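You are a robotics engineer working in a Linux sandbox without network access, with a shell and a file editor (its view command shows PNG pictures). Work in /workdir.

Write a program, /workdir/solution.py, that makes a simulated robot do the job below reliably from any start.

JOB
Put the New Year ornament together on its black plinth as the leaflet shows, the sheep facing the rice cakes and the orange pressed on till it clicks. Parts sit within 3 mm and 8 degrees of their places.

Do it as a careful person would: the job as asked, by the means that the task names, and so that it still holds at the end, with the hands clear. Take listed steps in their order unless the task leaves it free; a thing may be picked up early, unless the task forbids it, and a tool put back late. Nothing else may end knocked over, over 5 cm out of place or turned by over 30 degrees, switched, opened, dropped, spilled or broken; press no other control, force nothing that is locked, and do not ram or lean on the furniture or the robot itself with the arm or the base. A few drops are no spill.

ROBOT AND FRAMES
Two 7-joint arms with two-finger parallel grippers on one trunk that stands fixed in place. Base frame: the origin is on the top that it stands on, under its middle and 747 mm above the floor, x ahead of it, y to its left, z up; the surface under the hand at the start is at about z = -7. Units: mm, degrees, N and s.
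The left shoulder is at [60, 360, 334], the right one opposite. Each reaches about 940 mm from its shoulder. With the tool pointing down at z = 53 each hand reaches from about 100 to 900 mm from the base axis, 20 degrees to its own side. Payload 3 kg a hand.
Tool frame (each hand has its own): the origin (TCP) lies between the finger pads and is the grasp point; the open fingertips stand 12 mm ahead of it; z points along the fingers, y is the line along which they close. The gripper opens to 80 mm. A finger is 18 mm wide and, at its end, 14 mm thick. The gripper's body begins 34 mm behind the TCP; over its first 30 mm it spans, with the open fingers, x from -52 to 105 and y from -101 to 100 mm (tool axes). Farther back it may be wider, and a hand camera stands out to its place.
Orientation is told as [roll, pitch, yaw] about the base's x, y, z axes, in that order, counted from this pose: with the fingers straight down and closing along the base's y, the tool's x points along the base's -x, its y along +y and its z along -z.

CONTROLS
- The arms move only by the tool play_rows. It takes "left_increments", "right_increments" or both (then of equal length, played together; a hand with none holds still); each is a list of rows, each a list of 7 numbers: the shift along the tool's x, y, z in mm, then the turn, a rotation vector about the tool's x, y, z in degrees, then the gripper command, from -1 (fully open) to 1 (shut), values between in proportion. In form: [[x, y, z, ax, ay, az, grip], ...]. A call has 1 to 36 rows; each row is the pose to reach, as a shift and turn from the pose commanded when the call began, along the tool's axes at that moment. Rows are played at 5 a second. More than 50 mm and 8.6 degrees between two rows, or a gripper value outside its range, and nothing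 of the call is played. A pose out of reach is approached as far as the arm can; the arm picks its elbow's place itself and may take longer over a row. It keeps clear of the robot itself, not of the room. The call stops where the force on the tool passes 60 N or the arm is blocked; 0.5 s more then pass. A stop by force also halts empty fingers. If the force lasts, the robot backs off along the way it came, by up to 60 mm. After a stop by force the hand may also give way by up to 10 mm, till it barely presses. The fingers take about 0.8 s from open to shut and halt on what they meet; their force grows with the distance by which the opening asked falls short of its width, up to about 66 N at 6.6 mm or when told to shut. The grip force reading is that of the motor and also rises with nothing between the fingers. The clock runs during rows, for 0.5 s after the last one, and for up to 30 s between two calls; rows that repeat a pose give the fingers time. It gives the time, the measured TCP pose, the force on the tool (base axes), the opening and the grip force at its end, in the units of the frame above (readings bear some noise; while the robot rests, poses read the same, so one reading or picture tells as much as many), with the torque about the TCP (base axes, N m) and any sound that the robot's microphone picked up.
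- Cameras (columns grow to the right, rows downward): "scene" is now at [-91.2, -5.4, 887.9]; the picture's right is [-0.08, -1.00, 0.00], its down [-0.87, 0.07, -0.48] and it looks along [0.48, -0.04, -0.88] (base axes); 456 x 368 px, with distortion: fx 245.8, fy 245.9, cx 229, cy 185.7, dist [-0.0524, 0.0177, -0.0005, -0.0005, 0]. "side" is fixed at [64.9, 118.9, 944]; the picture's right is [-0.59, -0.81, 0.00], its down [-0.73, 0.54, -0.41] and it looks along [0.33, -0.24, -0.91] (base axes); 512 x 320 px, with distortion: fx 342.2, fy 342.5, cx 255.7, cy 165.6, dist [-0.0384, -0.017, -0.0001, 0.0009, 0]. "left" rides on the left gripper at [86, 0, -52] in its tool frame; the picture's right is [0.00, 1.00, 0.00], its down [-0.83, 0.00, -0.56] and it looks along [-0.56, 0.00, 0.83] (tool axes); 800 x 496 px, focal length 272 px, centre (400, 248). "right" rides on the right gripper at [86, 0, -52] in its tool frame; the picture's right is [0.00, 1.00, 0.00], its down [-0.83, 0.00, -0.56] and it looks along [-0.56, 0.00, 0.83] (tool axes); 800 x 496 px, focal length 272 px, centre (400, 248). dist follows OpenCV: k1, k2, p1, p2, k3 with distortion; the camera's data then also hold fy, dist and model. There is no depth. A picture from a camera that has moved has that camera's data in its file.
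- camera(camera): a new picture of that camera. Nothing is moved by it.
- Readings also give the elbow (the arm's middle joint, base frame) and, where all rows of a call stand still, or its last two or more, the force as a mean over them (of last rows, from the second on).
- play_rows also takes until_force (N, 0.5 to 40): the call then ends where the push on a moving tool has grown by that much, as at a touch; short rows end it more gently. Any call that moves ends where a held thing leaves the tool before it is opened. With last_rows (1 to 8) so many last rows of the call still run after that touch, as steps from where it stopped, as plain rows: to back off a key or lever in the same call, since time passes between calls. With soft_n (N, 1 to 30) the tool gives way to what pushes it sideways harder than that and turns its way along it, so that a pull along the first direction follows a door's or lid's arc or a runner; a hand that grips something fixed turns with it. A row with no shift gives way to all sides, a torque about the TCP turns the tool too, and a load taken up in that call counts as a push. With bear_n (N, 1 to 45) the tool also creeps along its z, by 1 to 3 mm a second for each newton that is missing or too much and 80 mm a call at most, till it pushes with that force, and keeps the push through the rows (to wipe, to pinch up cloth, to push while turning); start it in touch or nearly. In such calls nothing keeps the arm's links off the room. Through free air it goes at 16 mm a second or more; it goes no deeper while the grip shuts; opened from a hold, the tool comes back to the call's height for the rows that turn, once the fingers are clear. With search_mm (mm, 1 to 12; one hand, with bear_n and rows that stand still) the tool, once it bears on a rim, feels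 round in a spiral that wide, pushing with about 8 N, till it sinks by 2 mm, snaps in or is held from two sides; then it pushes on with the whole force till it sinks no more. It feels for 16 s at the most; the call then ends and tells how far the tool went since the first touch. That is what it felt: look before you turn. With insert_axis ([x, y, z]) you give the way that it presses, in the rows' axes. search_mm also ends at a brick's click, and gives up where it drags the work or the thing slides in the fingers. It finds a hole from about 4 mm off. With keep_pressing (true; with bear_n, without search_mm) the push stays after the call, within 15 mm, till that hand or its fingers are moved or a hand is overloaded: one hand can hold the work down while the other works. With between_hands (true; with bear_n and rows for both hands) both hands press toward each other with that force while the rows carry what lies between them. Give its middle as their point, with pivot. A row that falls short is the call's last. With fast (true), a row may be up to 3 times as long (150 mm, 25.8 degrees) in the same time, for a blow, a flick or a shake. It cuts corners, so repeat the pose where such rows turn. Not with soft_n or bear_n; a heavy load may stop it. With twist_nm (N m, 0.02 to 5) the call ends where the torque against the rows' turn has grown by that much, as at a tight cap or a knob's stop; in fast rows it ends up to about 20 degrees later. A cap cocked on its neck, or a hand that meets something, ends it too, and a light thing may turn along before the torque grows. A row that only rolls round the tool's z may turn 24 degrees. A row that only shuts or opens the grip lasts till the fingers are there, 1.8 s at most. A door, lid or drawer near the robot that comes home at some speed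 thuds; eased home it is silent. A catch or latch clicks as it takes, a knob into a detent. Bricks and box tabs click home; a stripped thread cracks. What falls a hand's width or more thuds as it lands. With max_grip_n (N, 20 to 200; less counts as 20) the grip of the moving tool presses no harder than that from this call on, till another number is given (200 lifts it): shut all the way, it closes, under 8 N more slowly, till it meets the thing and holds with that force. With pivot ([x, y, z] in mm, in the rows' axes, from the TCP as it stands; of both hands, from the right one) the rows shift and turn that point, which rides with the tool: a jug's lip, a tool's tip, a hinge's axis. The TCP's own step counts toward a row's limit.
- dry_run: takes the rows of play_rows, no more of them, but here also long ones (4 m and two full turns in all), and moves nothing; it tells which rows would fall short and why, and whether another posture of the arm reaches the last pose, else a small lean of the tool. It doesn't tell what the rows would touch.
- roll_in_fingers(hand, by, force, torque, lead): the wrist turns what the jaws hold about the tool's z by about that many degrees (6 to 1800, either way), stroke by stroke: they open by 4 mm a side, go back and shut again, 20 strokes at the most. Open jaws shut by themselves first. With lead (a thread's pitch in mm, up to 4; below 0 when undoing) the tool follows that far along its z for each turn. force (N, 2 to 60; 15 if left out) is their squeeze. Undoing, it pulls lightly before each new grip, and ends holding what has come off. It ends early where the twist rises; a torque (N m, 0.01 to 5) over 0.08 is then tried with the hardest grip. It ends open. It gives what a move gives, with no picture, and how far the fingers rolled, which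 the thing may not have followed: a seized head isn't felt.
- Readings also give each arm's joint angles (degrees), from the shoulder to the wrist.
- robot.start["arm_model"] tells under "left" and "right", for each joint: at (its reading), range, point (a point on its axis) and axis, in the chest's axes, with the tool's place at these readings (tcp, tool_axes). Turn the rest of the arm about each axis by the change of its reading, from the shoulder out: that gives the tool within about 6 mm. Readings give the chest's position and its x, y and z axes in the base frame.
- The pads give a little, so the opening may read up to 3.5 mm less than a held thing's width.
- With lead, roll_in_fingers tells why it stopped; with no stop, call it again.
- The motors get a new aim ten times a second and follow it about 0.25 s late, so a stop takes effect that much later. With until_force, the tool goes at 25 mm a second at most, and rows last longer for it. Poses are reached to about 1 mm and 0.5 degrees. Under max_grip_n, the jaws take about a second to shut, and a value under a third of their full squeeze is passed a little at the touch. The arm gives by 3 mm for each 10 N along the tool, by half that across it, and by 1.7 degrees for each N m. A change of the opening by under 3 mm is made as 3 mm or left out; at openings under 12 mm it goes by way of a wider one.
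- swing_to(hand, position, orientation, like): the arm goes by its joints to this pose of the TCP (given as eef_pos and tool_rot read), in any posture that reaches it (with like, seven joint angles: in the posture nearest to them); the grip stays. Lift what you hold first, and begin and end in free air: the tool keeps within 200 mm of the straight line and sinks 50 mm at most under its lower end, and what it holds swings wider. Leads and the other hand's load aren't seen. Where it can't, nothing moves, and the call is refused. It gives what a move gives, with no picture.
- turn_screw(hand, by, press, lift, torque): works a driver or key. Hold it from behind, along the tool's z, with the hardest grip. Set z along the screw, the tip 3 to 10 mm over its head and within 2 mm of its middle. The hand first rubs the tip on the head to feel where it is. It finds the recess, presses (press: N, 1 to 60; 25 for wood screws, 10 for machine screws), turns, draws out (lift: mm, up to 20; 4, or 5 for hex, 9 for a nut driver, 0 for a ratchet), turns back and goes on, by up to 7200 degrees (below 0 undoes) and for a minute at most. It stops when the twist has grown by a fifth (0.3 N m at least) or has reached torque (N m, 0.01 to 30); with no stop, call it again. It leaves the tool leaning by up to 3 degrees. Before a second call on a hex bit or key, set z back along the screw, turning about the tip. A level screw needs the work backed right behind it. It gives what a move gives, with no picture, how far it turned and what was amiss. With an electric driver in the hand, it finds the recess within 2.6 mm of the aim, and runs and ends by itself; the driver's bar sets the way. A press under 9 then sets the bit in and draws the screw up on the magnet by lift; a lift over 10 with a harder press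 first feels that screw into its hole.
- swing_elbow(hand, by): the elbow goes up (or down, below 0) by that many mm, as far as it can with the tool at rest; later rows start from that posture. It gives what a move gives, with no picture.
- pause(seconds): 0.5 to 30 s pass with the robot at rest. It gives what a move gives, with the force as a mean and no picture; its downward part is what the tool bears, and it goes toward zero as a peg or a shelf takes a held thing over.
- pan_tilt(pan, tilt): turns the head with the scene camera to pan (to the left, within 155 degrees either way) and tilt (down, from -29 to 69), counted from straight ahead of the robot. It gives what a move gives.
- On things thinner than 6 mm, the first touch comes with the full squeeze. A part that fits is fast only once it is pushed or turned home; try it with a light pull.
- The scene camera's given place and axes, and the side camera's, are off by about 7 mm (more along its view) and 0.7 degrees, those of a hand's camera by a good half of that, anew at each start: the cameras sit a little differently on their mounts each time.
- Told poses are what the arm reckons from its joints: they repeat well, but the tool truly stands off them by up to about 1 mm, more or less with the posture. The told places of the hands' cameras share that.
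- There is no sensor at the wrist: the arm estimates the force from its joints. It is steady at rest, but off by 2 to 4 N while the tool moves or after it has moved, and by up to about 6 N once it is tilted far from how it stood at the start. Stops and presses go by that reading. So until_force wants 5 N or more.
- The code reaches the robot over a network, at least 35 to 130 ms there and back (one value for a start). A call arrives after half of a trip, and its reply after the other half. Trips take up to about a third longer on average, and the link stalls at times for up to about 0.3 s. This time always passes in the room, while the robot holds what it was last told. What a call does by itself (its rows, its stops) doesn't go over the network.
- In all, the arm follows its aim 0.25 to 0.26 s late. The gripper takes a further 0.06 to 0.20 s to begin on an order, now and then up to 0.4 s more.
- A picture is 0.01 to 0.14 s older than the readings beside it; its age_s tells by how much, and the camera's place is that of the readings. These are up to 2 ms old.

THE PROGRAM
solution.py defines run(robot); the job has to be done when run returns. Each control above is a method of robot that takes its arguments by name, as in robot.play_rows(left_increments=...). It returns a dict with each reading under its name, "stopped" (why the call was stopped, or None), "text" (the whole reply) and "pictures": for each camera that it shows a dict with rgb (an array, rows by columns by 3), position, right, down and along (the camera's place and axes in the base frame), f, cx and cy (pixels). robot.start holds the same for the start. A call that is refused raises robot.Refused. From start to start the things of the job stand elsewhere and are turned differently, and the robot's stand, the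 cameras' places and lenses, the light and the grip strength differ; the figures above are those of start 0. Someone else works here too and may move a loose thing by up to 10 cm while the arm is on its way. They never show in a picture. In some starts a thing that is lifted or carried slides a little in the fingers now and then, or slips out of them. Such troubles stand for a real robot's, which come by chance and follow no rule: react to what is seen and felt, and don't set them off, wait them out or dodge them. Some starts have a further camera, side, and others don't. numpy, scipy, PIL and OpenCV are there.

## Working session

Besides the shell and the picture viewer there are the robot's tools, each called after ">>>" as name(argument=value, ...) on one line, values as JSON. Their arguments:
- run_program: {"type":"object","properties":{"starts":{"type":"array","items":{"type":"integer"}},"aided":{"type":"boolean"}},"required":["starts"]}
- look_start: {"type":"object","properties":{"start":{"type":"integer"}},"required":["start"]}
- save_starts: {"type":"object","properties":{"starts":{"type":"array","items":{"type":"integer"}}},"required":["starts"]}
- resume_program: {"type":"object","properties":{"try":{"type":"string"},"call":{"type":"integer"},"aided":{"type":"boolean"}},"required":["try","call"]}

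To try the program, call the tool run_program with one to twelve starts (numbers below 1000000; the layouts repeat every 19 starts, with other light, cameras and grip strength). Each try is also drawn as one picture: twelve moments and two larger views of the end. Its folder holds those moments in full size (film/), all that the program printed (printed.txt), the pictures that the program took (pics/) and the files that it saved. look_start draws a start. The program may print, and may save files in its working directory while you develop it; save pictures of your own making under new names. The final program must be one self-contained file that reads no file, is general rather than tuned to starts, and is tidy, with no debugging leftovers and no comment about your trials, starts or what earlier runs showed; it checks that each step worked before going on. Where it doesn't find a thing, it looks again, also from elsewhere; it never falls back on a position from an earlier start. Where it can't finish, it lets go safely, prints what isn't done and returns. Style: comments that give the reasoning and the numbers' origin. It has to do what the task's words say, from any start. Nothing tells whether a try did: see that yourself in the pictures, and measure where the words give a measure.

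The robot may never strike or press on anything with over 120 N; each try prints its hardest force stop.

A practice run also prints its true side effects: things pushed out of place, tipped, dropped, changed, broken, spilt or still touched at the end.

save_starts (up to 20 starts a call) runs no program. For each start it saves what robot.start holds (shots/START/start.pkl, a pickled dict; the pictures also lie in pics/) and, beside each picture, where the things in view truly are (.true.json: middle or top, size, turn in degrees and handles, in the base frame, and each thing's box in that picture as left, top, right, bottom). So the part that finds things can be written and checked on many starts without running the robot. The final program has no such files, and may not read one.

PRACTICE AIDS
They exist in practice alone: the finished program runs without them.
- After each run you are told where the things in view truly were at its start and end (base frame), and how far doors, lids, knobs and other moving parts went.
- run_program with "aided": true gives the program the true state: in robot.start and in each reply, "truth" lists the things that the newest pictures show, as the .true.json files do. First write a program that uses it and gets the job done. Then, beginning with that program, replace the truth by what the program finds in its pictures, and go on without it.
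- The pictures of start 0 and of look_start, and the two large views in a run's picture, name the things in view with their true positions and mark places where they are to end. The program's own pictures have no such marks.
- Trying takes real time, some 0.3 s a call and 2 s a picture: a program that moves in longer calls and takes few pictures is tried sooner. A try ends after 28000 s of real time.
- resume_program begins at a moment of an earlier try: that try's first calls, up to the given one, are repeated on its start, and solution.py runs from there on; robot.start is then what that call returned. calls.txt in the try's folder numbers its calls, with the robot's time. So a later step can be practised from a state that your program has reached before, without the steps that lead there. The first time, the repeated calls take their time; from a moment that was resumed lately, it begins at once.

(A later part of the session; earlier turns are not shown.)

>>> run_program(starts=[1,2,3,4,6,8,10,13,15,16], aided=true)

```text
start 1: the program crashed; ended at 52 s after 31 calls; force stops 0; side effects: none; picture: runs/007_start1/film.png
truly, at the start (base frame, mm): ornament plinth middle [216.0, 79.0, 49.0], turned 108.0 degrees; large rice cake middle [253.0, 262.0, 15.0], turned -80.0 degrees; small rice cake middle [308.0, -136.0, 13.0], turned -84.0 degrees; gold screen middle [428.0, -187.0, 60.0], turned -84.0 degrees; bamboo decoration middle [292.0, 417.0, 37.0], turned 134.0 degrees; bamboo decoration middle [536.0, -224.0, 13.0], turned -90.0 degrees; greeting sign middle [345.0, 278.0, 35.0], turned -80.0 degrees; clay sheep middle [374.0, -139.0, 23.0], turned 100.0 degrees; wooden orange middle [305.0, 134.0, 11.0], turned 82.0 degrees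; ornament leaflet middle [553.0, 99.0, 130.0], turned -82.0 degrees; rice cake board middle [289.0, 309.0, 9.0], turned -80.0 degrees; blue t-shirt middle [368.0, 582.0, 9.0], its own corners (two of the hem, then the upper outer ends) [[482.0, 627.0, 9.0], [494.0, 561.0, 6.0], [409.0, 516.0, 7.0], [386.0, 659.0, 9.0]], the middle of its top edge [490.0, 606.0, 5.0], 27% lying open; gold screen board middle [362.0, -174.0, 9.0], turned -84.0 degrees; yuzu soap middle [563.0, 622.0, 9.0], turned -80.0 degrees
truly, at the end (base frame, mm): ornament plinth middle [216.0, 79.0, 49.0], turned 108.0 degrees; large rice cake middle [253.0, 262.0, 15.0], turned -80.0 degrees; small rice cake middle [308.0, -136.0, 13.0], turned -84.0 degrees; gold screen middle [428.0, -187.0, 60.0], turned -84.0 degrees; bamboo decoration middle [292.0, 417.0, 37.0], turned 134.0 degrees; bamboo decoration middle [536.0, -224.0, 13.0], turned -90.0 degrees; greeting sign middle [345.0, 278.0, 35.0], turned -80.0 degrees; clay sheep middle [374.0, -139.0, 23.0], turned 100.0 degrees; wooden orange middle [305.0, 134.0, 11.0], turned 82.0 degrees; rice cake board middle [289.0, 309.0, 9.0], turned -80.0 degrees; ornament leaflet middle [553.0, 99.0, 130.0], turned -82.0 degrees; blue t-shirt middle [368.0, 582.0, 9.0], its own corners (two of the hem, then the upper outer ends) [[482.0, 627.0, 9.0], [494.0, 561.0, 6.0], [409.0, 516.0, 7.0], [386.0, 659.0, 9.0]], the middle of its top edge [490.0, 606.0, 5.0], 27% lying open
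left [312.2 661.9 408.5] [-49.2 -29.8  -0.7 136.8  -0.3  73.1 -49.7]
right [ 312.2 -660.9  408.8] [-49.2 -30.1  -0.6 137.1  -0.5  72.9 -49.6]
survey left err [-0.1  0.3 -0.3] 0.39 None [  7.9 -11.5  -4.2 130.3   1.7  95.    3.6]
survey left err [ 0.5 -0.4  0.8] 0.2 None [ 22.3   4.9  12.5 112.3  17.5  91.6  30.9]
plinth left err [0.3 0.1 0.4] 0.39 None [ 32.7   5.   23.4 139.2   5.   69.9   8.2]
plinth left err [-0.2  0.1  0.3] 0.25 None [ 35.3 -13.3  34.7 169.   18.9  23.3  91.9]
wooden orange left err [-0.2  0.2 -0.3] 0.32 None [ 35.5  -2.1  -3.3 161.1  45.1  35.2  37.3]
survey right err [-0.2 -0.2 -0.1] 0.43 None [  7.6 -11.5  -4.  130.2   1.8  95.    3.5]
survey right err [-1.   0.1  1.4] 0.17 None [ 22.1   5.2  12.7 112.2  17.4  91.6  31. ]
plinth right err [ 0.2  0.6 -0.3] 0.36 None [ 40.7  26.6  25.9 109.9   1.2  78.   22. ]
plinth right err [ 0.  -0.6 -0.2] 0.49 None [ 42.8   3.9  28.4 148.7  -4.5  27.8  29.8]
plinth right err [0.2 0.4 0.4] 0.1 None [ 33.4   8.   33.4 146.   -9.6  27.6 -54.8]
Traceback (most recent call last):
  File "solution.py", line 373, in run
    if look(a, t['centre'], rng.uniform(115, 150) + 3 * k + (40 if 'screen' in t['name'] else 0), rng.uniform(-130, 130), rng.choice([0, 0, 25]), t['name']): n += 1
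       ~~~~^^^^^^^^^^^^^^^^^^^^^^^^^^^^^^^^^^^^^^^^^^^^^^^^^^^^^^^^^^^^^^^^^^^^^^^^^^^^^^^^^^^^^^^^^^^^^^^^^^^^^^^^^^^^^^^^^^^^^^^^^^^^^^^^^^^^^^^^^^^^^^^^^
  File "solution.py", line 351, in look
    st = a.play(path + [P, P])
  File "solution.py", line 290, in play
    reply = self.robot.play_rows(**self.rows(part), **options)
Refused: row 1 steps farther than a row can; nothing moved

start 2: the program crashed; ended at 41 s after 22 calls; force stops 0; side effects: none; picture: runs/007_start2/film.png
truly, at the start (base frame, mm): ornament plinth middle [288.0, -88.0, 44.0], turned 165.0 degrees; large rice cake middle [312.0, 132.0, 10.0], turned -105.0 degrees; small rice cake middle [262.0, -328.0, 8.0], turned -77.0 degrees; gold screen middle [385.0, -365.0, 55.0], turned -77.0 degrees; bamboo decoration middle [259.0, 258.0, 33.0], turned 109.0 degrees; bamboo decoration middle [453.0, -492.0, 9.0], turned -169.0 degrees; greeting sign middle [402.0, 108.0, 30.0], turned -105.0 degrees; clay sheep middle [292.0, -253.0, 13.0], turned 52.0 degrees; wooden orange middle [342.0, 45.0, 5.0], turned 48.0 degrees; ornament leaflet middle [571.0, -104.0, 126.0], turned -93.0 degrees; rice cake board middle [365.0, 158.0, 5.0], turned -105.0 degrees; blue t-shirt middle [504.0, 406.0, 4.0], its own corners (two of the hem, then the upper outer ends) [[625.0, 423.0, 5.0], [622.0, 357.0, 2.0], [529.0, 332.0, 3.0], [540.0, 477.0, 5.0]], the middle of its top edge [628.0, 401.0, 1.0], 27% lying open; gold screen board middle [319.0, -360.0, 5.0], turned -77.0 degrees; yuzu soap middle [703.0, 400.0, 5.0], turned -93.0 degrees
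truly, at the end (base frame, mm): ornament plinth middle [288.0, -88.0, 44.0], turned 165.0 degrees; large rice cake middle [312.0, 132.0, 10.0], turned -105.0 degrees; small rice cake middle [262.0, -328.0, 8.0], turned -77.0 degrees; gold screen middle [385.0, -365.0, 55.0], turned -77.0 degrees; bamboo decoration middle [259.0, 258.0, 33.0], turned 109.0 degrees; bamboo decoration middle [453.0, -492.0, 9.0], turned -169.0 degrees; greeting sign middle [402.0, 108.0, 30.0], turned -105.0 degrees; clay sheep middle [292.0, -253.0, 13.0], turned 52.0 degrees; wooden orange middle [342.0, 45.0, 5.0], turned 48.0 degrees; gold screen board middle [319.0, -360.0, 5.0], turned -77.0 degrees; ornament leaflet middle [571.0, -104.0, 126.0], turned -93.0 degrees
left [311.7 661.  409. ] [-49.3 -30.2  -0.7 137.1  -0.2  72.9 -49.9]
right [ 312.2 -661.6  409.2] [-4.940e+01 -3.000e+01 -6.000e-01  1.369e+02 -1.000e-01  7.300e+01
 -5.010e+01]
survey left err [ 0.6  0.  -0.1] 0.22 None [  8.  -11.1  -4.2 130.6   1.6  94.6   3.8]
survey left err [ 0.1  0.2 -0. ] 0.22 None [ 22.4   5.3  12.3 112.5  17.7  91.2  30.7]
plinth left err [-0.1  0.3  0.3] 0.43 None [39.6 33.  22.4 99.5 -2.7 82.2 18.4]
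plinth left err [-0.   0.4 -0.4] 0.28 None [ 24.1  15.3  35.  137.8 -17.3  31.  -56.9]
plinth left err [0.8 0.3 0.2] 0.3 None [ 37.1   9.8  25.8 142.   -8.3  29.2  24.7]
plinth left err [ 0.2 -0.5 -0.4] 0.1 None [ 51.   14.3  13.7 135.8  -6.5  30.5 109.9]
large rice cake left err [0.4 0.8 0.1] 0.38 None [ 34.6  10.8  -2.4 151.5  33.8  38.6  22.8]
Traceback (most recent call last):
  File "solution.py", line 373, in run
    if look(a, t['centre'], rng.uniform(115, 150) + 3 * k + (40 if 'screen' in t['name'] else 0), rng.uniform(-130, 130), rng.choice([0, 0, 25]), t['name']): n += 1
       ~~~~^^^^^^^^^^^^^^^^^^^^^^^^^^^^^^^^^^^^^^^^^^^^^^^^^^^^^^^^^^^^^^^^^^^^^^^^^^^^^^^^^^^^^^^^^^^^^^^^^^^^^^^^^^^^^^^^^^^^^^^^^^^^^^^^^^^^^^^^^^^^^^^^^
  File "solution.py", line 351, in look
    st = a.play(path + [P, P])
  File "solution.py", line 290, in play
    reply = self.robot.play_rows(**self.rows(part), **options)
Refused: row 1 steps farther than a row can; nothing moved

start 3: the program ran to its end; ended at 151 s after 71 calls; force stops 0; side effects: none; picture: runs/007_start3/film.png
truly, at the start (base frame, mm): ornament plinth middle [265.0, -60.0, 43.0], turned -150.0 degrees; large rice cake middle [236.0, 191.0, 10.0], turned -85.0 degrees; small rice cake middle [267.0, -226.0, 8.0], turned -85.0 degrees; gold screen middle [383.0, -279.0, 54.0], turned -85.0 degrees; bamboo decoration middle [240.0, 126.0, 32.0], turned -6.0 degrees; bamboo decoration middle [300.0, -310.0, 38.0], turned 163.0 degrees; greeting sign middle [327.0, 199.0, 30.0], turned -85.0 degrees; clay sheep middle [317.0, -366.0, 13.0], turned -3.0 degrees; wooden orange middle [300.0, 131.0, 5.0], turned 171.0 degrees; ornament leaflet middle [520.0, -70.0, 126.0], turned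 -86.0 degrees; gold screen board middle [319.0, -265.0, 5.0], turned -85.0 degrees; yuzu soap middle [577.0, 520.0, 6.0], turned -85.0 degrees; blue t-shirt middle [379.0, 498.0, 5.0], its own corners (two of the hem, then the upper outer ends) [[497.0, 532.0, 5.0], [502.0, 466.0, 2.0], [414.0, 428.0, 3.0], [404.0, 573.0, 5.0]], the middle of its top edge [503.0, 510.0, 1.0], 27% lying open
truly, at the end (base frame, mm): ornament plinth middle [265.0, -60.0, 43.0], turned -150.0 degrees; large rice cake middle [236.0, 191.0, 10.0], turned -85.0 degrees; small rice cake middle [267.0, -226.0, 8.0], turned -85.0 degrees; gold screen middle [383.0, -279.0, 54.0], turned -85.0 degrees; bamboo decoration middle [240.0, 126.0, 32.0], turned -6.0 degrees; bamboo decoration middle [300.0, -310.0, 38.0], turned 163.0 degrees; greeting sign middle [327.0, 199.0, 30.0], turned -85.0 degrees; clay sheep middle [317.0, -366.0, 13.0], turned -3.0 degrees; wooden orange middle [300.0, 131.0, 5.0], turned 171.0 degrees; blue t-shirt middle [379.0, 498.0, 5.0], its own corners (two of the hem, then the upper outer ends) [[497.0, 532.0, 5.0], [502.0, 466.0, 2.0], [414.0, 428.0, 3.0], [404.0, 573.0, 5.0]], the middle of its top edge [503.0, 510.0, 1.0], 27% lying open
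left [311.5 661.4 408.7] [-49.2 -30.   -0.8 137.   -0.5  73.  -49.8]
right [ 311.8 -660.7  408.4] [-4.930e+01 -3.020e+01 -7.000e-01  1.372e+02 -1.000e-01  7.280e+01
 -4.990e+01]
survey left err [-0.4 -0.2 -0.4] 0.39 None [  7.7 -11.3  -3.9 130.6   1.7  94.3   3.6]
survey left err [-0.4  0.3  1.1] 0.32 None [ 22.2   5.4  12.6 112.5  17.5  91.3  30.8]
plinth left err [-0.6  0.1 -1. ] 0.21 None [ 38.2  27.6  23.4 108.1  -1.2  79.3  17.9]
plinth left err [-0.1 -0.3  0.4] 0.36 None [ 24.9   9.5  35.1 145.4 -11.4  27.2 -60.1]
plinth left err [ 0.2  0.1 -0. ] 0.37 None [ 35.2   4.7  29.1 148.7  -5.4  27.1  23.7]
plinth left err [-0.2  0.4  0.3] 0.2 None [ 45.5  10.   20.  142.8  -7.1  28.1 111.5]
small rice cake left err [-0.   0.7 -0. ] 0.14 None [ 46.7  36.6  24.5 110.1 -23.5  38.2  21.5]
bamboo decoration left err [0.1 0.4 0. ] 0.15 None [  32.4   58.4   50.6   85.4  -49.2   60.3 -171.6]
bamboo decoration left err [ 0.4 -0.5  0.7] 0.19 None [ 52.9  47.6  21.4  85.1 -20.4  51.   75.7]
greeting sign left err [ 0.1  0.1 -0.4] 0.14 None [ -2.1  12.4  30.6 148.2  -7.4  46.5   8.7]
greeting sign left err [ 0.1 -0.6 -0.3] 0.36 None [-33.  -22.1  78.9 167.6  54.2  27.4  99.5]
clay sheep left err [-0.1 -0.7  0.1] 0.13 None [ 36.6  64.4  53.1  70.6 -50.7  68.5 -17.1]
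clay sheep left err [0.  0.2 0.3] 0.15 None [ 34.4  63.5  57.2  75.1 -53.7  69.3  37.4]
wooden orange left err [ -0.2  -0.8 -65.2] 0.23 None [-74.   58.2 103.4 163.2 -67.4  63.5 -15. ]
survey right err [0.1 0.  0.3] 0.21 None [  7.9 -11.3  -4.1 130.7   1.6  94.5   3.6]
survey right err [-0.7 -0.3 -0.2] 0.46 None [ 22.2   5.4  12.3 112.3  17.8  91.4  31. ]
plinth right err [ 0.1 -0.1 -0.2] 0.1 None [ 31.5  11.9  21.3 130.4   0.6  72.    8.4]
plinth right err [-0.4  0.1  0.1] 0.45 None [ 35.   -5.   25.2 162.4   5.1  22.3  95. ]
plinth right err [ 0.1 -0.1 -0.1] 0.42 None [ 45.  -11.   13.1 167.4   6.4  23.5   7.4]
plinth right err [ 0.2 -0.1  0.4] 0.1 None [ 51.7  -5.6   0.8 163.8   0.3  21.8 -78. ]
large rice cake right err [0.2 0.  0.6] 0.27 None [61.3 41.9  4.6 98.4 15.9 59.5 33. ]
gold screen right err [-0.2  0.1 -0. ] 0.28 None [ 30.7 -16.6 -18.8 169.5 -11.6  26.9  42.3]
gold screen right err [0.1 0.2 0.3] 0.2 None [  76.6  -32.6  -69.9  162.   -49.2   41.8 -190.7]
bamboo decoration right err [ 0.6 -1.3  0.6] 0.39 None [ 76.7  19.9  -7.5 133.6   5.3  26.9  82.7]
bamboo decoration right err [0.  0.1 0.1] 0.2 None [ 58.2  22.1  11.1 130.9  -9.   27.9 -11.5]

start 4: the program ran to its end; ended at 138 s after 63 calls; force stops 0; side effects: none; picture: runs/007_start4/film.png
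truly, at the start (base frame, mm): ornament plinth middle [318.0, 1.0, 47.0], turned 164.0 degrees; large rice cake middle [335.0, 158.0, 14.0], turned -98.0 degrees; small rice cake middle [249.0, -276.0, 12.0], turned -86.0 degrees; gold screen middle [361.0, -331.0, 57.0], turned -86.0 degrees; bamboo decoration middle [298.0, 304.0, 35.0], turned -76.0 degrees; bamboo decoration middle [315.0, -359.0, 41.0], turned -33.0 degrees; greeting sign middle [424.0, 145.0, 33.0], turned -98.0 degrees; clay sheep middle [229.0, -389.0, 22.0], turned 8.0 degrees; wooden orange middle [507.0, 255.0, 9.0], turned 15.0 degrees; ornament leaflet middle [569.0, -64.0, 130.0], turned -101.0 degrees; blue t-shirt middle [544.0, 423.0, 9.0], its own corners (two of the hem, then the upper outer ends) [[667.0, 429.0, 9.0], [657.0, 363.0, 6.0], [563.0, 347.0, 7.0], [587.0, 491.0, 9.0]], the middle of its top edge [668.0, 406.0, 5.0], 27% lying open; yuzu soap middle [742.0, 399.0, 27.0], turned 85.0 degrees; rice cake board middle [383.0, 189.0, 9.0], turned -98.0 degrees
truly, at the end (base frame, mm): ornament plinth middle [311.0, -85.0, 47.0], turned 163.0 degrees; large rice cake middle [335.0, 158.0, 14.0], turned -98.0 degrees; small rice cake middle [249.0, -276.0, 12.0], turned -86.0 degrees; gold screen middle [361.0, -331.0, 57.0], turned -86.0 degrees; bamboo decoration middle [298.0, 304.0, 35.0], turned -76.0 degrees; bamboo decoration middle [315.0, -359.0, 41.0], turned -33.0 degrees; greeting sign middle [424.0, 145.0, 33.0], turned -98.0 degrees; clay sheep middle [229.0, -389.0, 22.0], turned 8.0 degrees; wooden orange middle [507.0, 255.0, 9.0], turned 15.0 degrees
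left [311.8 661.3 408. ] [-49.4 -30.   -0.6 137.1  -0.2  72.9 -49.8]
right [ 311.6 -661.3  408.2] [-49.2 -30.1  -0.9 137.1  -0.2  72.9 -49.9]
survey left err [-0.1 -0.2 -0.8] 0.26 None [  8.  -11.5  -4.2 130.3   1.6  94.9   3.8]
survey left err [ 0.3 -0.1  1.2] 0.22 None [ 22.3   5.1  12.4 112.3  17.7  91.7  31. ]
plinth left err [-0.1  0.5  0.4] 0.28 None [ 33.   23.5  20.4 113.   -3.   78.7  10.3]
plinth left err [-0.2 -0.3 -0.7] 0.24 None [ 20.9   4.9  29.9 149.6  -5.9  26.2 -73.9]
plinth left err [ 0.  -0.4  0.5] 0.3 None [ 26.2   0.3  28.7 153.4  -0.8  26.3  10.4]
plinth left err [-0.4 -0.1 -0.5] 0.24 None [ 31.4   5.8  24.6 148.1  -4.8  26.8 100.3]
large rice cake left err [ 0.  -0.3  0.5] 0.17 None [ 25.1   3.2   9.7 165.3  -2.8  11.4  45.7]
small rice cake left err [0.1 0.1 0.2] 0.27 None [ 39.4  52.9  39.7  93.6 -41.8  49.5  43.6]
bamboo decoration left err [-0.5  0.6 -0.5] 0.34 None [ 45.4  68.8  37.9  48.9 -11.8  76.1  75.3]
bamboo decoration left err [-0.  -0.3 -0.6] 0.24 None [ 38.   70.5  60.   64.8 -58.2  73.6  93.8]
greeting sign left err [-0.6  1.2 -1.2] 0.31 None [ -64.8   82.3   81.9  146.4  -92.6   79.3 -180.5]
greeting sign left err [ 0.1 -0.1 -0.2] 0.48 None [-60.5  78.1  83.5 143.3 -88.   76.8  83.8]
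wooden orange left err [ 0.4 -0.2  0.2] 0.25 None [-72.4  77.9  80.6 137.5 -88.5  74.6 110.1]
survey right err [ 0.4 -0.3  0. ] 0.14 None [  8.  -11.4  -4.2 130.2   1.4  95.2   3.7]
survey right err [-0.2  0.4 -0.2] 0.14 None [ 22.3   5.2  12.4 112.   17.6  91.8  30.8]
plinth right err [-0.4 -0.5 -0.2] 0.3 None [ 33.   23.7  20.3 112.6  -2.8  78.7  10.9]
plinth right err [-0.  -0.  -0.1] 0.28 None [ 42.7   5.6  13.9 148.   -3.1  26.4  99.1]
plinth right err [-0.2 -0.3 -0.2] 0.14 None [ 37.1   0.5  17.9 153.   -0.4  26.7  10.3]
plinth right err [0.1 0.7 0.4] 0.0 None [ 31.5   4.9  19.7 149.3  -3.7  26.2 -75.5]
gold screen right err [ 0.6 -1.2  0.1] 0.36 None [-31.9 -28.1  49.7 168.9  37.9  36.5 108.4]
gold screen right err [-1.  -0.2 -0.3] 0.22 None [-27.6  -8.8  27.1 152.8  14.9  59.7  11.4]
bamboo decoration right err [-0.9  0.2 -0. ] 0.26 None [  50.3   39.8   15.5  113.7  -35.5    4.3 -162.9]
bamboo decoration right err [ 0.6 -0.  -0.4] 0.23 None [  49.5   46.3   25.4   89.1  -24.1   50.1 -176.2]

start 6: the program ran to its end; ended at 128 s after 68 calls; force stops 0; side effects: none; picture: runs/007_start6/film.png
truly, at the start (base frame, mm): ornament plinth middle [274.0, -64.0, 46.0], turned -106.0 degrees; large rice cake middle [295.0, 161.0, 13.0], turned -81.0 degrees; small rice cake middle [360.0, -244.0, 11.0], turned -86.0 degrees; gold screen middle [472.0, -298.0, 56.0], turned -86.0 degrees; bamboo decoration middle [255.0, 242.0, 40.0], turned -170.0 degrees; bamboo decoration middle [438.0, -337.0, 40.0], turned 97.0 degrees; greeting sign middle [383.0, 176.0, 32.0], turned -81.0 degrees; clay sheep middle [429.0, -228.0, 21.0], turned -28.0 degrees; wooden orange middle [345.0, 308.0, 8.0], turned 33.0 degrees; ornament leaflet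 middle [592.0, 2.0, 129.0], turned -79.0 degrees; rice cake board middle [330.0, 205.0, 8.0], turned -81.0 degrees; blue t-shirt middle [414.0, 499.0, 8.0], its own corners (two of the hem, then the upper outer ends) [[529.0, 541.0, 8.0], [539.0, 475.0, 5.0], [454.0, 431.0, 6.0], [435.0, 576.0, 8.0]], the middle of its top edge [537.0, 519.0, 4.0], 27% lying open; yuzu soap middle [610.0, 534.0, 8.0], turned -81.0 degrees; gold screen board middle [410.0, -283.0, 8.0], turned -86.0 degrees
truly, at the end (base frame, mm): ornament plinth middle [274.0, -64.0, 46.0], turned -106.0 degrees; large rice cake middle [295.0, 161.0, 13.0], turned -81.0 degrees; small rice cake middle [360.0, -244.0, 11.0], turned -86.0 degrees; gold screen middle [472.0, -298.0, 56.0], turned -86.0 degrees; bamboo decoration middle [255.0, 242.0, 40.0], turned -170.0 degrees; bamboo decoration middle [438.0, -337.0, 40.0], turned 97.0 degrees; greeting sign middle [383.0, 176.0, 32.0], turned -81.0 degrees; clay sheep middle [429.0, -228.0, 21.0], turned -28.0 degrees; wooden orange middle [345.0, 308.0, 8.0], turned 33.0 degrees; blue t-shirt middle [414.0, 499.0, 8.0], its own corners (two of the hem, then the upper outer ends) [[529.0, 541.0, 8.0], [539.0, 475.0, 5.0], [454.0, 431.0, 6.0], [435.0, 576.0, 8.0]], the middle of its top edge [537.0, 519.0, 4.0], 27% lying open
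left [312.8 660.7 408.5] [-49.2 -30.   -0.7 137.   -0.3  73.  -49.7]
right [ 311.5 -661.7  408.2] [-49.4 -30.1  -0.6 137.2  -0.4  72.7 -49.9]
survey left err [0.2 0.1 0. ] 0.19 None [  7.9 -11.5  -4.1 130.4   1.6  94.9   3.7]
survey left err [-0.1 -0.1  0.2] 0.14 None [ 22.3   5.   12.5 112.3  17.5  91.5  30.9]
plinth left err [0.4 0.3 0. ] 0.09 None [ 38.1  28.3  23.1 106.4  -1.4  80.2  17.4]
plinth left err [-0.2 -0.1 -0.2] 0.24 None [ 24.4  10.2  35.  143.6 -11.8  28.7 -60.6]
plinth left err [ 0.  -0.6  0.4] 0.0 None [ 34.9   5.5  28.6 147.1  -5.6  28.3  23.3]
plinth left err [-0.5  0.5 -0.1] 0.14 None [ 45.5  10.3  19.2 141.5  -7.1  28.8 110.5]
large rice cake left err [ 0.1 -0.7  0. ] 0.32 None [ 39.1  10.6   7.9 151.7 -20.4  41.6 -10.6]
greeting sign left err [0.4 0.2 0.4] 0.45 None [ 45.2   0.5 -15.3 161.1  -0.4  18.9 -97.5]
greeting sign left err [-0.5 -0.1 -0.2] 0.26 None [ 46.5   3.4 -15.5 159.7   3.7  17.  -26.6]
survey right err [-0.2 -0.6 -0.2] 0.14 None [  7.6 -11.4  -3.8 130.3   1.5  95.    3.7]
survey right err [-0.3  0.3  0.6] 0.14 None [ 22.1   5.   12.8 112.3  17.5  91.4  30.9]
plinth right err [ 0.7 -0.1 -0.6] 0.19 None [3.07e+01 1.18e+01 2.11e+01 1.30e+02 1.00e-01 7.27e+01 7.80e+00]
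plinth right err [0.2 0.4 0.5] 0.24 None [ 33.9  -5.3  24.9 162.    5.6  23.2  93.4]
plinth right err [ 0.5 -0.1 -0. ] 0.46 None [ 44.  -11.4  12.4 167.1   6.9  24.2   5.1]
plinth right err [-0.3 -0.6  0.1] 0.22 None [ 50.6  -5.9   0.4 163.3   0.3  22.5 -79.1]
small rice cake right err [-0.1  0.3 -0. ] 0.32 None [ 13.2   2.    7.  168.2  -3.4   9.7  14.2]
gold screen right err [ 0.1  0.  -0.4] 0.17 None [ 13.3  -0.5   4.  152.3 -47.   35.2 -54.6]
gold screen right err [ 0.3 -0.3 -0.4] 0.8 None [  7.8  -1.2   2.1 152.8  -0.3  28.8  96.4]
bamboo decoration right err [ 0.5  0.6 -0.4] 0.4 None [ 47.6  29.6  23.  124.6  32.2  11.7 103.7]
bamboo decoration right err [-0.2  0.3  0.1] 0.37 None [ 65.   32.5   6.8 108.2  -5.8  39.9  89.6]
bamboo decoration right err [ 0.1  0.5 -0.1] 0.28 None [ 3.330e+01  1.000e-01 -2.960e+01  1.598e+02  6.000e-01  2.010e+01
 -1.640e+01]
bamboo decoration right err [0.3 0.6 0.1] 0.33 None [ 33.4   4.1 -27.9 158.1   5.1  18.4 -26. ]
clay sheep right err [ 0.5 -0.6 -0.4] 0.18 None [ 52.9   6.6 -30.3 157.1  10.9  17.4 -83.1]
clay sheep right err [ 0.4  0.4 -0.1] 0.12 None [ 50.3   7.4 -27.  157.2  11.7  16.5 -96.3]
wooden orange right err [ 1.1  0.3 -0.4] 0.31 None [ 73.2  50.6  -7.9  80.5   7.8  49.2 -46.7]

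start 8: the program crashed; ended at 74 s after 36 calls; force stops 0; side effects: none; picture: runs/007_start8/film.png
truly, at the start (base frame, mm): ornament plinth middle [285.0, 75.0, 42.0], turned -159.0 degrees; large rice cake middle [354.0, 273.0, 10.0], turned -106.0 degrees; small rice cake middle [224.0, -152.0, 8.0], turned -99.0 degrees; gold screen middle [321.0, -231.0, 53.0], turned -99.0 degrees; bamboo decoration middle [433.0, 329.0, 37.0], turned -157.0 degrees; bamboo decoration middle [272.0, -228.0, 37.0], turned 168.0 degrees; greeting sign middle [440.0, 248.0, 29.0], turned -106.0 degrees; clay sheep middle [186.0, -242.0, 18.0], turned 71.0 degrees; wooden orange middle [350.0, 380.0, 10.0], turned 35.0 degrees; ornament leaflet middle [572.0, 70.0, 126.0], turned -104.0 degrees; blue t-shirt middle [603.0, 525.0, 5.0], its own corners (two of the hem, then the upper outer ends) [[725.0, 517.0, 5.0], [708.0, 453.0, 2.0], [613.0, 447.0, 3.0], [652.0, 587.0, 5.0]], the middle of its top edge [724.0, 494.0, 1.0], 27% lying open; rice cake board middle [405.0, 297.0, 5.0], turned -106.0 degrees
truly, at the end (base frame, mm): ornament plinth middle [285.0, 75.0, 42.0], turned -159.0 degrees; large rice cake middle [354.0, 273.0, 10.0], turned -106.0 degrees; small rice cake middle [224.0, -152.0, 8.0], turned -99.0 degrees; gold screen middle [321.0, -231.0, 53.0], turned -99.0 degrees; bamboo decoration middle [433.0, 329.0, 37.0], turned -157.0 degrees; bamboo decoration middle [272.0, -228.0, 37.0], turned 168.0 degrees; greeting sign middle [440.0, 248.0, 29.0], turned -106.0 degrees; clay sheep middle [186.0, -242.0, 18.0], turned 71.0 degrees; wooden orange middle [350.0, 380.0, 10.0], turned 35.0 degrees; gold screen board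 middle [264.0, -202.0, 5.0], turned -99.0 degrees
left [312.1 661.3 408.9] [-49.2 -30.   -0.8 136.9  -0.3  73.1 -49.7]
right [ 312.1 -661.1  409.1] [-49.2 -30.1  -0.7 137.   -0.3  73.  -49.6]
survey left err [-0.2 -0.4 -0.5] 0.35 None [  7.8 -11.2  -4.1 130.7   1.8  94.3   3.5]
survey left err [-0.8  0.   1.3] 0.19 None [ 22.3   5.3  12.5 112.8  17.5  90.8  30.9]
plinth left err [ 0.7  0.6 -0.1] 0.32 None [ 29.9  12.2  20.  130.1  -0.8  72.6   6.2]
plinth left err [-0.   0.4  0.1] 0.17 None [ 29.   -5.6  20.8 163.5   5.2  21.9 -85.2]
plinth left err [-0.2  0.3  0.8] 0.46 None [ 23.8 -12.   32.9 167.4  16.2  23.2  -4. ]
plinth left err [ 0.3  0.6 -1. ] 0.1 None [  8.4  -7.3  50.1 162.6  14.8  22.7  84.7]
large rice cake left err [ 0.6 -0.1  0.4] 0.32 None [  5.3   6.   12.7 150.8  -5.6  48.6  -2.1]
small rice cake left err [-0.   0.1 -0.2] 0.23 None [  48.3   25.9   21.9  130.4  -21.2   26.8 -158.2]
gold screen left err [-0.3 -0.4  0.3] 0.2 None [  46.3   26.3   15.9  128.4  -21.4    2.1 -173.6]
gold screen left err [ 1.5 -0.5  0.3] 0.03 None [ 80.7  30.6 -14.  103.1   9.6  47.4 102.6]
bamboo decoration left err [-0.9  0.4  0.4] 0.58 None [  32.1    1.3  -25.7  161.2    1.9   17.6 -110.8]
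bamboo decoration left err [ 0.8 -0.1  0. ] 0.14 None [ 33.6   4.6 -25.  159.9   7.3  16.1 -81.5]
Traceback (most recent call last):
  File "solution.py", line 373, in run
    if look(a, t['centre'], rng.uniform(115, 150) + 3 * k + (40 if 'screen' in t['name'] else 0), rng.uniform(-130, 130), rng.choice([0, 0, 25]), t['name']): n += 1
       ~~~~^^^^^^^^^^^^^^^^^^^^^^^^^^^^^^^^^^^^^^^^^^^^^^^^^^^^^^^^^^^^^^^^^^^^^^^^^^^^^^^^^^^^^^^^^^^^^^^^^^^^^^^^^^^^^^^^^^^^^^^^^^^^^^^^^^^^^^^^^^^^^^^^^
  File "solution.py", line 351, in look
    st = a.play(path + [P, P])
  File "solution.py", line 290, in play
    reply = self.robot.play_rows(**self.rows(part), **options)
Refused: row 1 steps farther than a row can; nothing moved

start 10: the program ran to its end; ended at 125 s after 62 calls; force stops 0; side effects: none; picture: runs/007_start10/film.png
truly, at the start (base frame, mm): ornament plinth middle [225.0, -92.0, 43.0], turned -77.0 degrees; large rice cake middle [249.0, 115.0, 9.0], turned -66.0 degrees; small rice cake middle [299.0, -319.0, 7.0], turned -53.0 degrees; gold screen middle [430.0, -302.0, 55.0], turned -53.0 degrees; bamboo decoration middle [178.0, 89.0, 32.0], turned -77.0 degrees; bamboo decoration middle [442.0, -402.0, 32.0], turned -80.0 degrees; greeting sign middle [336.0, 154.0, 29.0], turned -66.0 degrees; clay sheep middle [369.0, -347.0, 17.0], turned 68.0 degrees; wooden orange middle [187.0, 197.0, 9.0], turned -166.0 degrees; ornament leaflet middle [542.0, -27.0, 124.0], turned -78.0 degrees; gold screen board middle [366.0, -325.0, 3.0], turned -53.0 degrees
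truly, at the end (base frame, mm): ornament plinth middle [225.0, -92.0, 43.0], turned -77.0 degrees; large rice cake middle [249.0, 115.0, 9.0], turned -66.0 degrees; small rice cake middle [299.0, -319.0, 7.0], turned -53.0 degrees; gold screen middle [430.0, -302.0, 55.0], turned -53.0 degrees; bamboo decoration middle [178.0, 89.0, 32.0], turned -77.0 degrees; bamboo decoration middle [442.0, -402.0, 32.0], turned -80.0 degrees; greeting sign middle [336.0, 154.0, 29.0], turned -66.0 degrees; clay sheep middle [369.0, -347.0, 17.0], turned 68.0 degrees; wooden orange middle [187.0, 197.0, 9.0], turned -166.0 degrees
left [311.5 661.1 408.6] [-49.2 -30.1  -0.7 137.1  -0.5  73.  -49.7]
right [ 311.9 -661.3  408.9] [-49.2 -30.   -0.7 137.   -0.5  73.  -49.8]
survey left err [ 0.3  0.4 -0. ] 0.3 None [  7.7 -11.2  -3.9 131.    1.7  94.    3.5]
survey left err [-0.9 -0.3  0. ] 0.43 None [ 22.1   5.7  12.6 112.5  17.7  91.   30.6]
plinth left err [-1.1  0.8  1.3] 0.62 None [ 4.150e+01  2.980e+01  2.510e+01  1.062e+02 -1.000e-01  7.860e+01
  2.270e+01]
plinth left err [ 0.7 -0.3 -0.2] 0.41 None [ 28.5  12.1  37.2 143.  -15.5  27.9 -51.5]
plinth left err [-0.6  0.2  0.6] 0.1 None [ 41.4   7.7  28.7 145.6  -8.2  27.9  32.3]
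large rice cake left err [-0.3 -0.8  0. ] 0.12 None [ 18.8  -8.   41.4 170.9  19.5  16.1  94.8]
small rice cake left err [ 0.6  0.4 -0.3] 0.52 None [ 38.   64.7  47.4  77.1 -50.7  59.5   3.8]
greeting sign left err [-0.3  0.4 -0.5] 0.13 None [-59.3  16.   84.9 162.  -45.1  22.9  30. ]
greeting sign left err [0.4 0.  0.2] 0.24 None [-44.3  24.3  69.5 157.8 -61.9  26.2  -2. ]
survey right err [-0.2 -0.1 -0. ] 0.36 None [  7.6 -11.3  -3.9 131.    1.7  93.8   3.7]
survey right err [ 0.6 -0.4 -0. ] 0.2 None [ 22.1   5.2  12.6 112.9  17.7  90.9  30.7]
plinth right err [ 0.4 -0.1 -0.2] 0.22 None [ 31.7   5.1  22.6 140.2   3.7  68.9   7.2]
plinth right err [-0.4 -0.1  0.5] 0.25 None [ 34.4 -12.6  33.3 170.4  19.   21.2  89. ]
gold screen right err [-0.  -0.1 -0.4] 0.07 None [ 19.6  -8.3 -11.  162.2  -3.6  26.   28.9]
gold screen right err [0.1 0.2 0.6] 0.11 None [ 16.6  -9.5  -6.5 162.2  -2.5  27.3  57.1]
bamboo decoration right err [ 22.7   0.4 -50.7] 0.45 None [ 55.2  21.7  22.4 117.7 -10.7  67.5   2.4]
bamboo decoration right err [-0.1 -0.3 -0.4] 0.25 None [ 58.8  14.6  14.1 142.7  -8.8  23.6  56.3]
bamboo decoration right err [ 0.9 -0.5  0.4] 0.25 None [  1.3   2.4  -7.6 159.2   1.2  18.4 104.7]
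bamboo decoration right err [ 0.1 -0.5 -0.9] 0.41 None [ -4.4   5.7  -2.7 157.   -0.2  17.4  31.6]
clay sheep right err [-0.3  0.3  0.7] 0.38 None [  0.   -0.6  -8.  157.5  26.7  43.7  24. ]
clay sheep right err [-0.1  0.2  0. ] 0.3 None [   8.7  -11.3  -11.4  170.5   -6.4   20.8 -118.7]
wooden orange right err [ 1.1  1.1 -0.1] 0.21 None [ 47.1  31.   29.1 121.5 -26.9  33.6 -19.2]

start 13: the program crashed; ended at 68 s after 32 calls; force stops 0; side effects: none; picture: runs/007_start13/film.png
truly, at the start (base frame, mm): ornament plinth middle [299.0, -70.0, 44.0], turned -145.0 degrees; large rice cake middle [293.0, 112.0, 10.0], turned -89.0 degrees; small rice cake middle [294.0, -326.0, 8.0], turned -95.0 degrees; gold screen middle [402.0, -399.0, 56.0], turned -95.0 degrees; bamboo decoration middle [331.0, 275.0, 33.0], turned 3.0 degrees; bamboo decoration middle [398.0, -225.0, 33.0], turned 62.0 degrees; greeting sign middle [388.0, 114.0, 30.0], turned -89.0 degrees; clay sheep middle [268.0, -406.0, 18.0], turned -171.0 degrees; wooden orange middle [397.0, 190.0, 10.0], turned -105.0 degrees; ornament leaflet middle [565.0, -67.0, 125.0], turned -88.0 degrees; blue t-shirt middle [459.0, 430.0, 4.0], its own corners (two of the hem, then the upper outer ends) [[579.0, 455.0, 4.0], [580.0, 389.0, 1.0], [489.0, 357.0, 2.0], [490.0, 503.0, 4.0]], the middle of its top edge [584.0, 433.0, 0.0], 27% lying open; rice cake board middle [337.0, 153.0, 5.0], turned -89.0 degrees; yuzu soap middle [658.0, 437.0, 4.0], turned -89.0 degrees
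truly, at the end (base frame, mm): ornament plinth middle [299.0, -70.0, 44.0], turned -145.0 degrees; large rice cake middle [293.0, 112.0, 10.0], turned -89.0 degrees; small rice cake middle [320.0, -369.0, 8.0], turned -88.0 degrees; gold screen middle [402.0, -399.0, 56.0], turned -95.0 degrees; bamboo decoration middle [331.0, 275.0, 33.0], turned 3.0 degrees; bamboo decoration middle [398.0, -225.0, 33.0], turned 62.0 degrees; greeting sign middle [388.0, 114.0, 30.0], turned -89.0 degrees; clay sheep middle [268.0, -406.0, 18.0], turned -171.0 degrees; wooden orange middle [397.0, 190.0, 10.0], turned -105.0 degrees; gold screen board middle [339.0, -374.0, 5.0], turned -95.0 degrees; ornament leaflet middle [565.0, -67.0, 125.0], turned -88.0 degrees
left [311.9 660.5 408.9] [-49.4 -30.   -0.5 136.9  -0.3  73.2 -49.8]
right [ 311.9 -661.2  409. ] [-49.3 -30.1  -0.6 137.   -0.3  73.  -49.9]
survey left err [ 0.1  0.2 -0.7] 0.14 None [  7.6 -11.2  -3.8 130.6   1.6  94.4   3.6]
survey left err [-0.1 -0.5 -0.3] 0.19 None [ 22.    5.3  12.8 112.5  17.5  91.   30.7]
plinth left err [-0.5 -0.  -0.1] 0.41 None [ 37.7  31.7  22.1 101.5  -2.8  82.   16.8]
plinth left err [-0.3 -0.5 -0.7] 0.35 None [ 22.   13.4  34.8 140.4 -15.5  29.2 -60.5]
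plinth left err [-0.3  0.7  0.9] 0.33 None [ 34.7   8.6  26.  143.8  -7.4  28.9  21.8]
plinth left err [ 0.1  0.  -0.1] 0.17 None [ 47.9  12.9  14.7 138.1  -6.8  29.7 108.1]
large rice cake left err [0.3 0.1 0.1] 0.22 None [ 37.9   5.    6.  166.2  -4.3   8.7  99.4]
small rice cake left err [0.7 0.2 0.7] 0.24 None [  38.8   60.3   43.7   81.4  -45.5   56.8 -175.2]
greeting sign left err [-0.2  0.  -1.4] 0.2 None [  4.1   9.8  30.3 152.3 -15.   19.8  -8. ]
greeting sign left err [-0.5  0.1  0.2] 0.26 None [ 12.8   6.5  22.3 153.7  -6.8  20.6  51.6]
Traceback (most recent call last):
  File "solution.py", line 373, in run
    if look(a, t['centre'], rng.uniform(115, 150) + 3 * k + (40 if 'screen' in t['name'] else 0), rng.uniform(-130, 130), rng.choice([0, 0, 25]), t['name']): n += 1
       ~~~~^^^^^^^^^^^^^^^^^^^^^^^^^^^^^^^^^^^^^^^^^^^^^^^^^^^^^^^^^^^^^^^^^^^^^^^^^^^^^^^^^^^^^^^^^^^^^^^^^^^^^^^^^^^^^^^^^^^^^^^^^^^^^^^^^^^^^^^^^^^^^^^^^
  File "solution.py", line 351, in look
    st = a.play(path + [P, P])
  File "solution.py", line 290, in play
    reply = self.robot.play_rows(**self.rows(part), **options)
Refused: row 1 steps farther than a row can; nothing moved

start 15: the program ran to its end; ended at 144 s after 69 calls; force stops 0; side effects: none; picture: runs/007_start15/film.png
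truly, at the start (base frame, mm): ornament plinth middle [273.0, 44.0, 50.0], turned -3.0 degrees; large rice cake middle [392.0, 205.0, 16.0], turned -1.0 degrees; small rice cake middle [304.0, -303.0, 14.0], turned -1.0 degrees; gold screen middle [370.0, -190.0, 61.0], turned -1.0 degrees; bamboo decoration middle [465.0, 285.0, 38.0], turned -149.0 degrees; bamboo decoration middle [455.0, -258.0, 38.0], turned -82.0 degrees; greeting sign middle [393.0, 299.0, 36.0], turned -1.0 degrees; clay sheep middle [232.0, -178.0, 18.0], turned -63.0 degrees; wooden orange middle [245.0, 309.0, 10.0], turned -76.0 degrees; ornament leaflet middle [575.0, 21.0, 131.0], turned -94.0 degrees; blue t-shirt middle [482.0, 507.0, 10.0], its own corners (two of the hem, then the upper outer ends) [[602.0, 529.0, 10.0], [601.0, 462.0, 7.0], [510.0, 433.0, 8.0], [515.0, 579.0, 10.0]], the middle of its top edge [606.0, 506.0, 6.0], 27% lying open; rice cake board middle [353.0, 250.0, 10.0], turned -1.0 degrees; yuzu soap middle [681.0, 508.0, 10.0], turned -91.0 degrees
truly, at the end (base frame, mm): ornament plinth middle [273.0, 44.0, 50.0], turned -3.0 degrees; large rice cake middle [392.0, 205.0, 16.0], turned -1.0 degrees; small rice cake middle [304.0, -303.0, 14.0], turned -1.0 degrees; gold screen middle [370.0, -190.0, 61.0], turned -1.0 degrees; bamboo decoration middle [465.0, 285.0, 38.0], turned -149.0 degrees; bamboo decoration middle [455.0, -258.0, 38.0], turned -82.0 degrees; greeting sign middle [393.0, 299.0, 36.0], turned -1.0 degrees; clay sheep middle [232.0, -178.0, 18.0], turned -63.0 degrees; wooden orange middle [245.0, 309.0, 10.0], turned -76.0 degrees
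left [311.9 661.9 408.8] [-49.3 -30.   -0.7 137.   -0.4  73.  -49.8]
right [ 311.8 -661.   409. ] [-49.5 -30.   -0.5 136.9  -0.2  73.1 -49.7]
survey left err [ 0.4 -0.1  0.1] 0.3 None [  7.7 -11.6  -3.9 130.2   1.7  95.2   3.6]
survey left err [-1.2  0.5 -0.1] 0.45 None [ 22.    5.   12.6 112.1  17.7  91.7  31.2]
plinth left err [0.7 0.4 0.5] 0.09 None [ 31.7  13.9  21.7 126.9   0.   73.8   9.4]
plinth left err [ 0.   0.5 -0.3] 0.32 None [ 29.4  -4.6  24.6 160.6   5.5  23.8 -81.2]
plinth left err [ 0.4 -0.4  0.1] 0.28 None [ 24.9 -10.6  35.4 163.9  14.3  25.7   1.7]
plinth left err [-0.1  0.2 -0.1] 0.33 None [ 11.1  -4.7  49.8 159.1   8.5  24.3  92.9]
large rice cake left err [-0.7  0.4 -0.1] 0.63 None [ -7.6   9.6  24.3 161.1 -21.   10.5 109.6]
small rice cake left err [ 0.6 -0.7 -0. ] 0.22 None [ 46.2  73.8  39.6  46.2 -20.4  85.7  50.2]
bamboo decoration left err [ 0.1 -0.7  0.2] 0.42 None [-41.4  12.5  48.2 151.3 -26.   22.5 -23.4]
bamboo decoration left err [ 0.5  0.2 -0.6] 0.2 None [-39.   10.1  46.  152.1 -19.3  22.   -7.1]
greeting sign left err [-0.1  0.2 -0.4] 0.15 None [-31.9  -7.9  47.2 166.8  17.1  19.3 114.9]
greeting sign left err [ 0.6 -0.5 -0.2] 0.24 None [-21.3  -3.4  33.2 166.1   7.   16.9  20.2]
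clay sheep left err [-0.7  0.2  0.1] 0.36 None [ 43.5  27.2  24.2 131.1 -94.2  16.2 -76.9]
clay sheep left err [-0.6 -0.4  0.3] 0.36 None [ 52.7  28.8  18.1 122.1 -17.1  31.4  60.6]
survey right err [ 0.1 -0.6 -0.2] 0.35 None [  7.7 -11.6  -3.9 130.2   1.6  95.1   3.5]
survey right err [-0.5  0.6  1. ] 0.35 None [ 22.1   5.   12.7 112.1  17.5  91.7  31.4]
plinth right err [ 0.6  0.4 -0.2] 0.14 None [ 36.7  25.3  23.2 110.6  -1.1  79.   16.1]
plinth right err [-0.2 -0.5 -0.3] 0.35 None [ 48.7   7.3  15.4 145.2  -3.7  27.6 107.1]
plinth right err [-0.4 -0.1 -0. ] 0.46 None [ 41.3   2.2  21.6 150.5  -1.2  27.6  19.3]
plinth right err [-0.6  0.1  0.1] 0.14 None [ 34.1   6.3  24.9 147.1  -5.9  27.5 -65.9]
gold screen right err [-0.1 -0.4  0.8] 0.53 None [  6.4  -9.9  11.2 159.8  41.8  42.   47.4]
gold screen right err [ 0.7  0.7 -0.1] 0.22 None [ 10.9 -16.   14.6 168.7  66.   26.7  65. ]
bamboo decoration right err [0.5 0.  0.4] 0.22 None [ -0.9  11.4   6.3 149.3  52.   30.9  39.7]
bamboo decoration right err [-0.3  0.2  0.2] 0.14 None [  4.1   3.3  12.4 156.9  93.3  13.8  52.7]
wooden orange right err [-0.3  0.3 -0.9] 0.44 None [ 27.8  78.9  69.2  81.8 -75.5  71.2  70.2]

start 16: the program ran to its end; ended at 132 s after 68 calls; force stops 0; side effects: none; picture: runs/007_start16/film.png
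truly, at the start (base frame, mm): ornament plinth middle [285.0, 115.0, 41.0], turned 17.0 degrees; large rice cake middle [319.0, 306.0, 9.0], turned -108.0 degrees; small rice cake middle [212.0, -63.0, 7.0], turned -109.0 degrees; gold screen middle [294.0, -154.0, 51.0], turned -109.0 degrees; bamboo decoration middle [418.0, 443.0, 30.0], turned -96.0 degrees; bamboo decoration middle [176.0, -221.0, 30.0], turned 171.0 degrees; greeting sign middle [403.0, 279.0, 28.0], turned -108.0 degrees; clay sheep middle [253.0, -114.0, 17.0], turned -56.0 degrees; wooden orange middle [496.0, 344.0, 4.0], turned -174.0 degrees; ornament leaflet middle [543.0, 74.0, 125.0], turned -107.0 degrees; blue t-shirt middle [570.0, 565.0, 3.0], its own corners (two of the hem, then the upper outer ends) [[692.0, 557.0, 4.0], [675.0, 493.0, 1.0], [580.0, 487.0, 2.0], [619.0, 627.0, 4.0]], the middle of its top edge [690.0, 535.0, 0.0], 27% lying open; rice cake board middle [370.0, 328.0, 3.0], turned -108.0 degrees; yuzu soap middle [764.0, 519.0, 5.0], turned -104.0 degrees
truly, at the end (base frame, mm): ornament plinth middle [285.0, 115.0, 41.0], turned 17.0 degrees; large rice cake middle [319.0, 306.0, 9.0], turned -108.0 degrees; small rice cake middle [212.0, -63.0, 7.0], turned -109.0 degrees; gold screen middle [294.0, -154.0, 51.0], turned -109.0 degrees; bamboo decoration middle [418.0, 443.0, 30.0], turned -96.0 degrees; bamboo decoration middle [176.0, -221.0, 30.0], turned 171.0 degrees; greeting sign middle [403.0, 279.0, 28.0], turned -108.0 degrees; clay sheep middle [253.0, -114.0, 17.0], turned -56.0 degrees; wooden orange middle [560.0, 353.0, 4.0], turned -177.0 degrees
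left [311.9 660.6 408.7] [-49.2 -30.1  -0.7 137.1  -0.3  73.  -49.8]
right [ 311.9 -661.2  408.3] [-49.2 -30.2  -0.7 137.2  -0.6  72.7 -49.7]
survey left err [ 0.2  0.3 -0.8] 0.39 None [  7.7 -11.3  -4.  130.8   1.7  94.2   3.6]
survey left err [-1.  -0.5  0.9] 0.49 None [ 22.1   5.8  12.6 112.4  17.6  91.2  31. ]
plinth left err [-0.1  1.1  0.2] 0.19 None [ 27.9   7.8  18.7 136.3  -1.3  70.3   2.8]
plinth left err [ 0.  -0.5 -0. ] 0.41 None [ 31.1  -9.7  14.7 168.7   5.8  20.9 -89.7]
plinth left err [-0.3  0.3 -0.1] 0.3 None [ 11.7 -12.1  45.6 167.7  23.   22.5  74.9]
bamboo decoration left err [0.2 0.5 0.3] 0.19 None [-31.7   3.8  15.7 161.8  -4.3  14.8  95.6]
bamboo decoration left err [-0.  -0.7 -0.4] 0.37 None [-34.7   6.1  17.8 159.9  -6.1  14.3  62.1]
bamboo decoration left err [-50.6 -27.5 -96.1] 27.43 None [  51.6   10.5   24.1  127.5   -6.1   43.  -154.7]
bamboo decoration left err [ 0.4 -0.1 -0.2] 0.19 None [  77.1   20.9   -4.2  133.1  -58.1    2.7 -113.1]
greeting sign left err [-0.3 -0.3  0.1] 0.3 None [  22.7   -0.5   -8.8  164.8    0.3   16.  -111.1]
greeting sign left err [-0.2  0.7 -0.4] 0.03 None [ 24.2   3.1  -8.6 163.3   1.8  13.6 -65.3]
wooden orange left err [ 0.8 -0.4  0.3] 0.17 None [  9.6  16.1  -6.  147.1   6.1  16.8 -20.9]
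survey right err [ 0.6 -0.3 -0.8] 0.22 None [  7.6 -11.1  -3.8 130.6   1.5  94.5   3.8]
survey right err [-0.   0.1  0.6] 0.22 None [ 22.1   5.4  12.7 112.6  17.6  91.   30.8]
plinth right err [-1.1 -0.2 -1. ] 0.32 None [41.5 37.1 22.8 93.  -3.2 84.7 20.4]
plinth right err [-0.5  0.2  0.1] 0.14 None [ 57.6  17.1   8.9 131.3  -5.   31.7 110.2]
plinth right err [0.  0.1 0.2] 0.22 None [ 42.6  13.   22.2 137.4  -9.7  30.8  27.5]
plinth right err [ 0.2  0.4 -0.4] 0.14 None [ 27.7  18.3  33.5 133.6 -19.1  32.4 -54. ]
large rice cake right err [-0.1 -0.2 -0. ] 0.29 None [ 53.7  50.8  19.   82.9 -19.   49.7  25.9]
small rice cake right err [ 0.9 -0.1  0.4] 0.21 None [ 40.4   2.5  20.6 167.5  -5.2  10.  106.5]
gold screen right err [-0.1  0.3 -0.3] 0.23 None [  89.7  -25.1  -57.3  167.1  -39.9   33.9 -178.7]
gold screen right err [ 0.4 -0.5 -0.3] 0.12 None [  94.2  -28.9  -62.1  167.1  -45.8   36.7 -196.3]
clay sheep right err [-0.4 -0.2  0.5] 0.21 None [ 117.1  -27.3  -75.4  165.6  -53.    33.5 -194.6]
clay sheep right err [-0.3  0.1  0.6] 0.29 None [100.9  -3.5 -38.9 157.2 -28.9  46.8 -24.6]
```

```bash
cd /workdir
cat > dev/data.py <<'EOF'
import pickle,glob,numpy as np
def load(d):
    return pickle.load(open(d+'/log.pkl','rb'))
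DIRS=['runs/006_start0']+[f'runs/007_start{s}' for s in (3,4,6,10,15,16)]
def proj(pic,X):
    W=np.asarray(X,float)-pic['position']
    return np.stack([pic['cx']+pic['f']*(W@pic['right'])/(W@pic['along']),pic['cy']+pic['f']*(W@pic['down'])/(W@pic['along'])],-1)
EOF
cat > dev/crops.py <<'EOF'
import sys; sys.path.insert(0,'dev')
from data import *; import cv2
for name,out,half,zoom in (('bamboo','v/a.png',75,2),('sheep','v/b.png',50,4)):
    T=[]
    for d in DIRS:
        log,truth=load(d)
        for e in log:
            if name in e['tag']:
                im=e['pic']['rgb'][248-half:248+half,400-half:400+half][::-1,::-1]
                T.append(cv2.resize(im,None,fx=zoom,fy=zoom,interpolation=cv2.INTER_CUBIC))
    n=6 if name=='bamboo' else 4
    T=T[:24]
    while len(T)%n: T.append(0*T[0])
    cv2.imwrite(out,np.vstack([np.hstack(T[i:i+n]) for i in range(0,len(T),n)])[...,::-1])
EOF
python3 dev/crops.py
```

```text
(no output)
```

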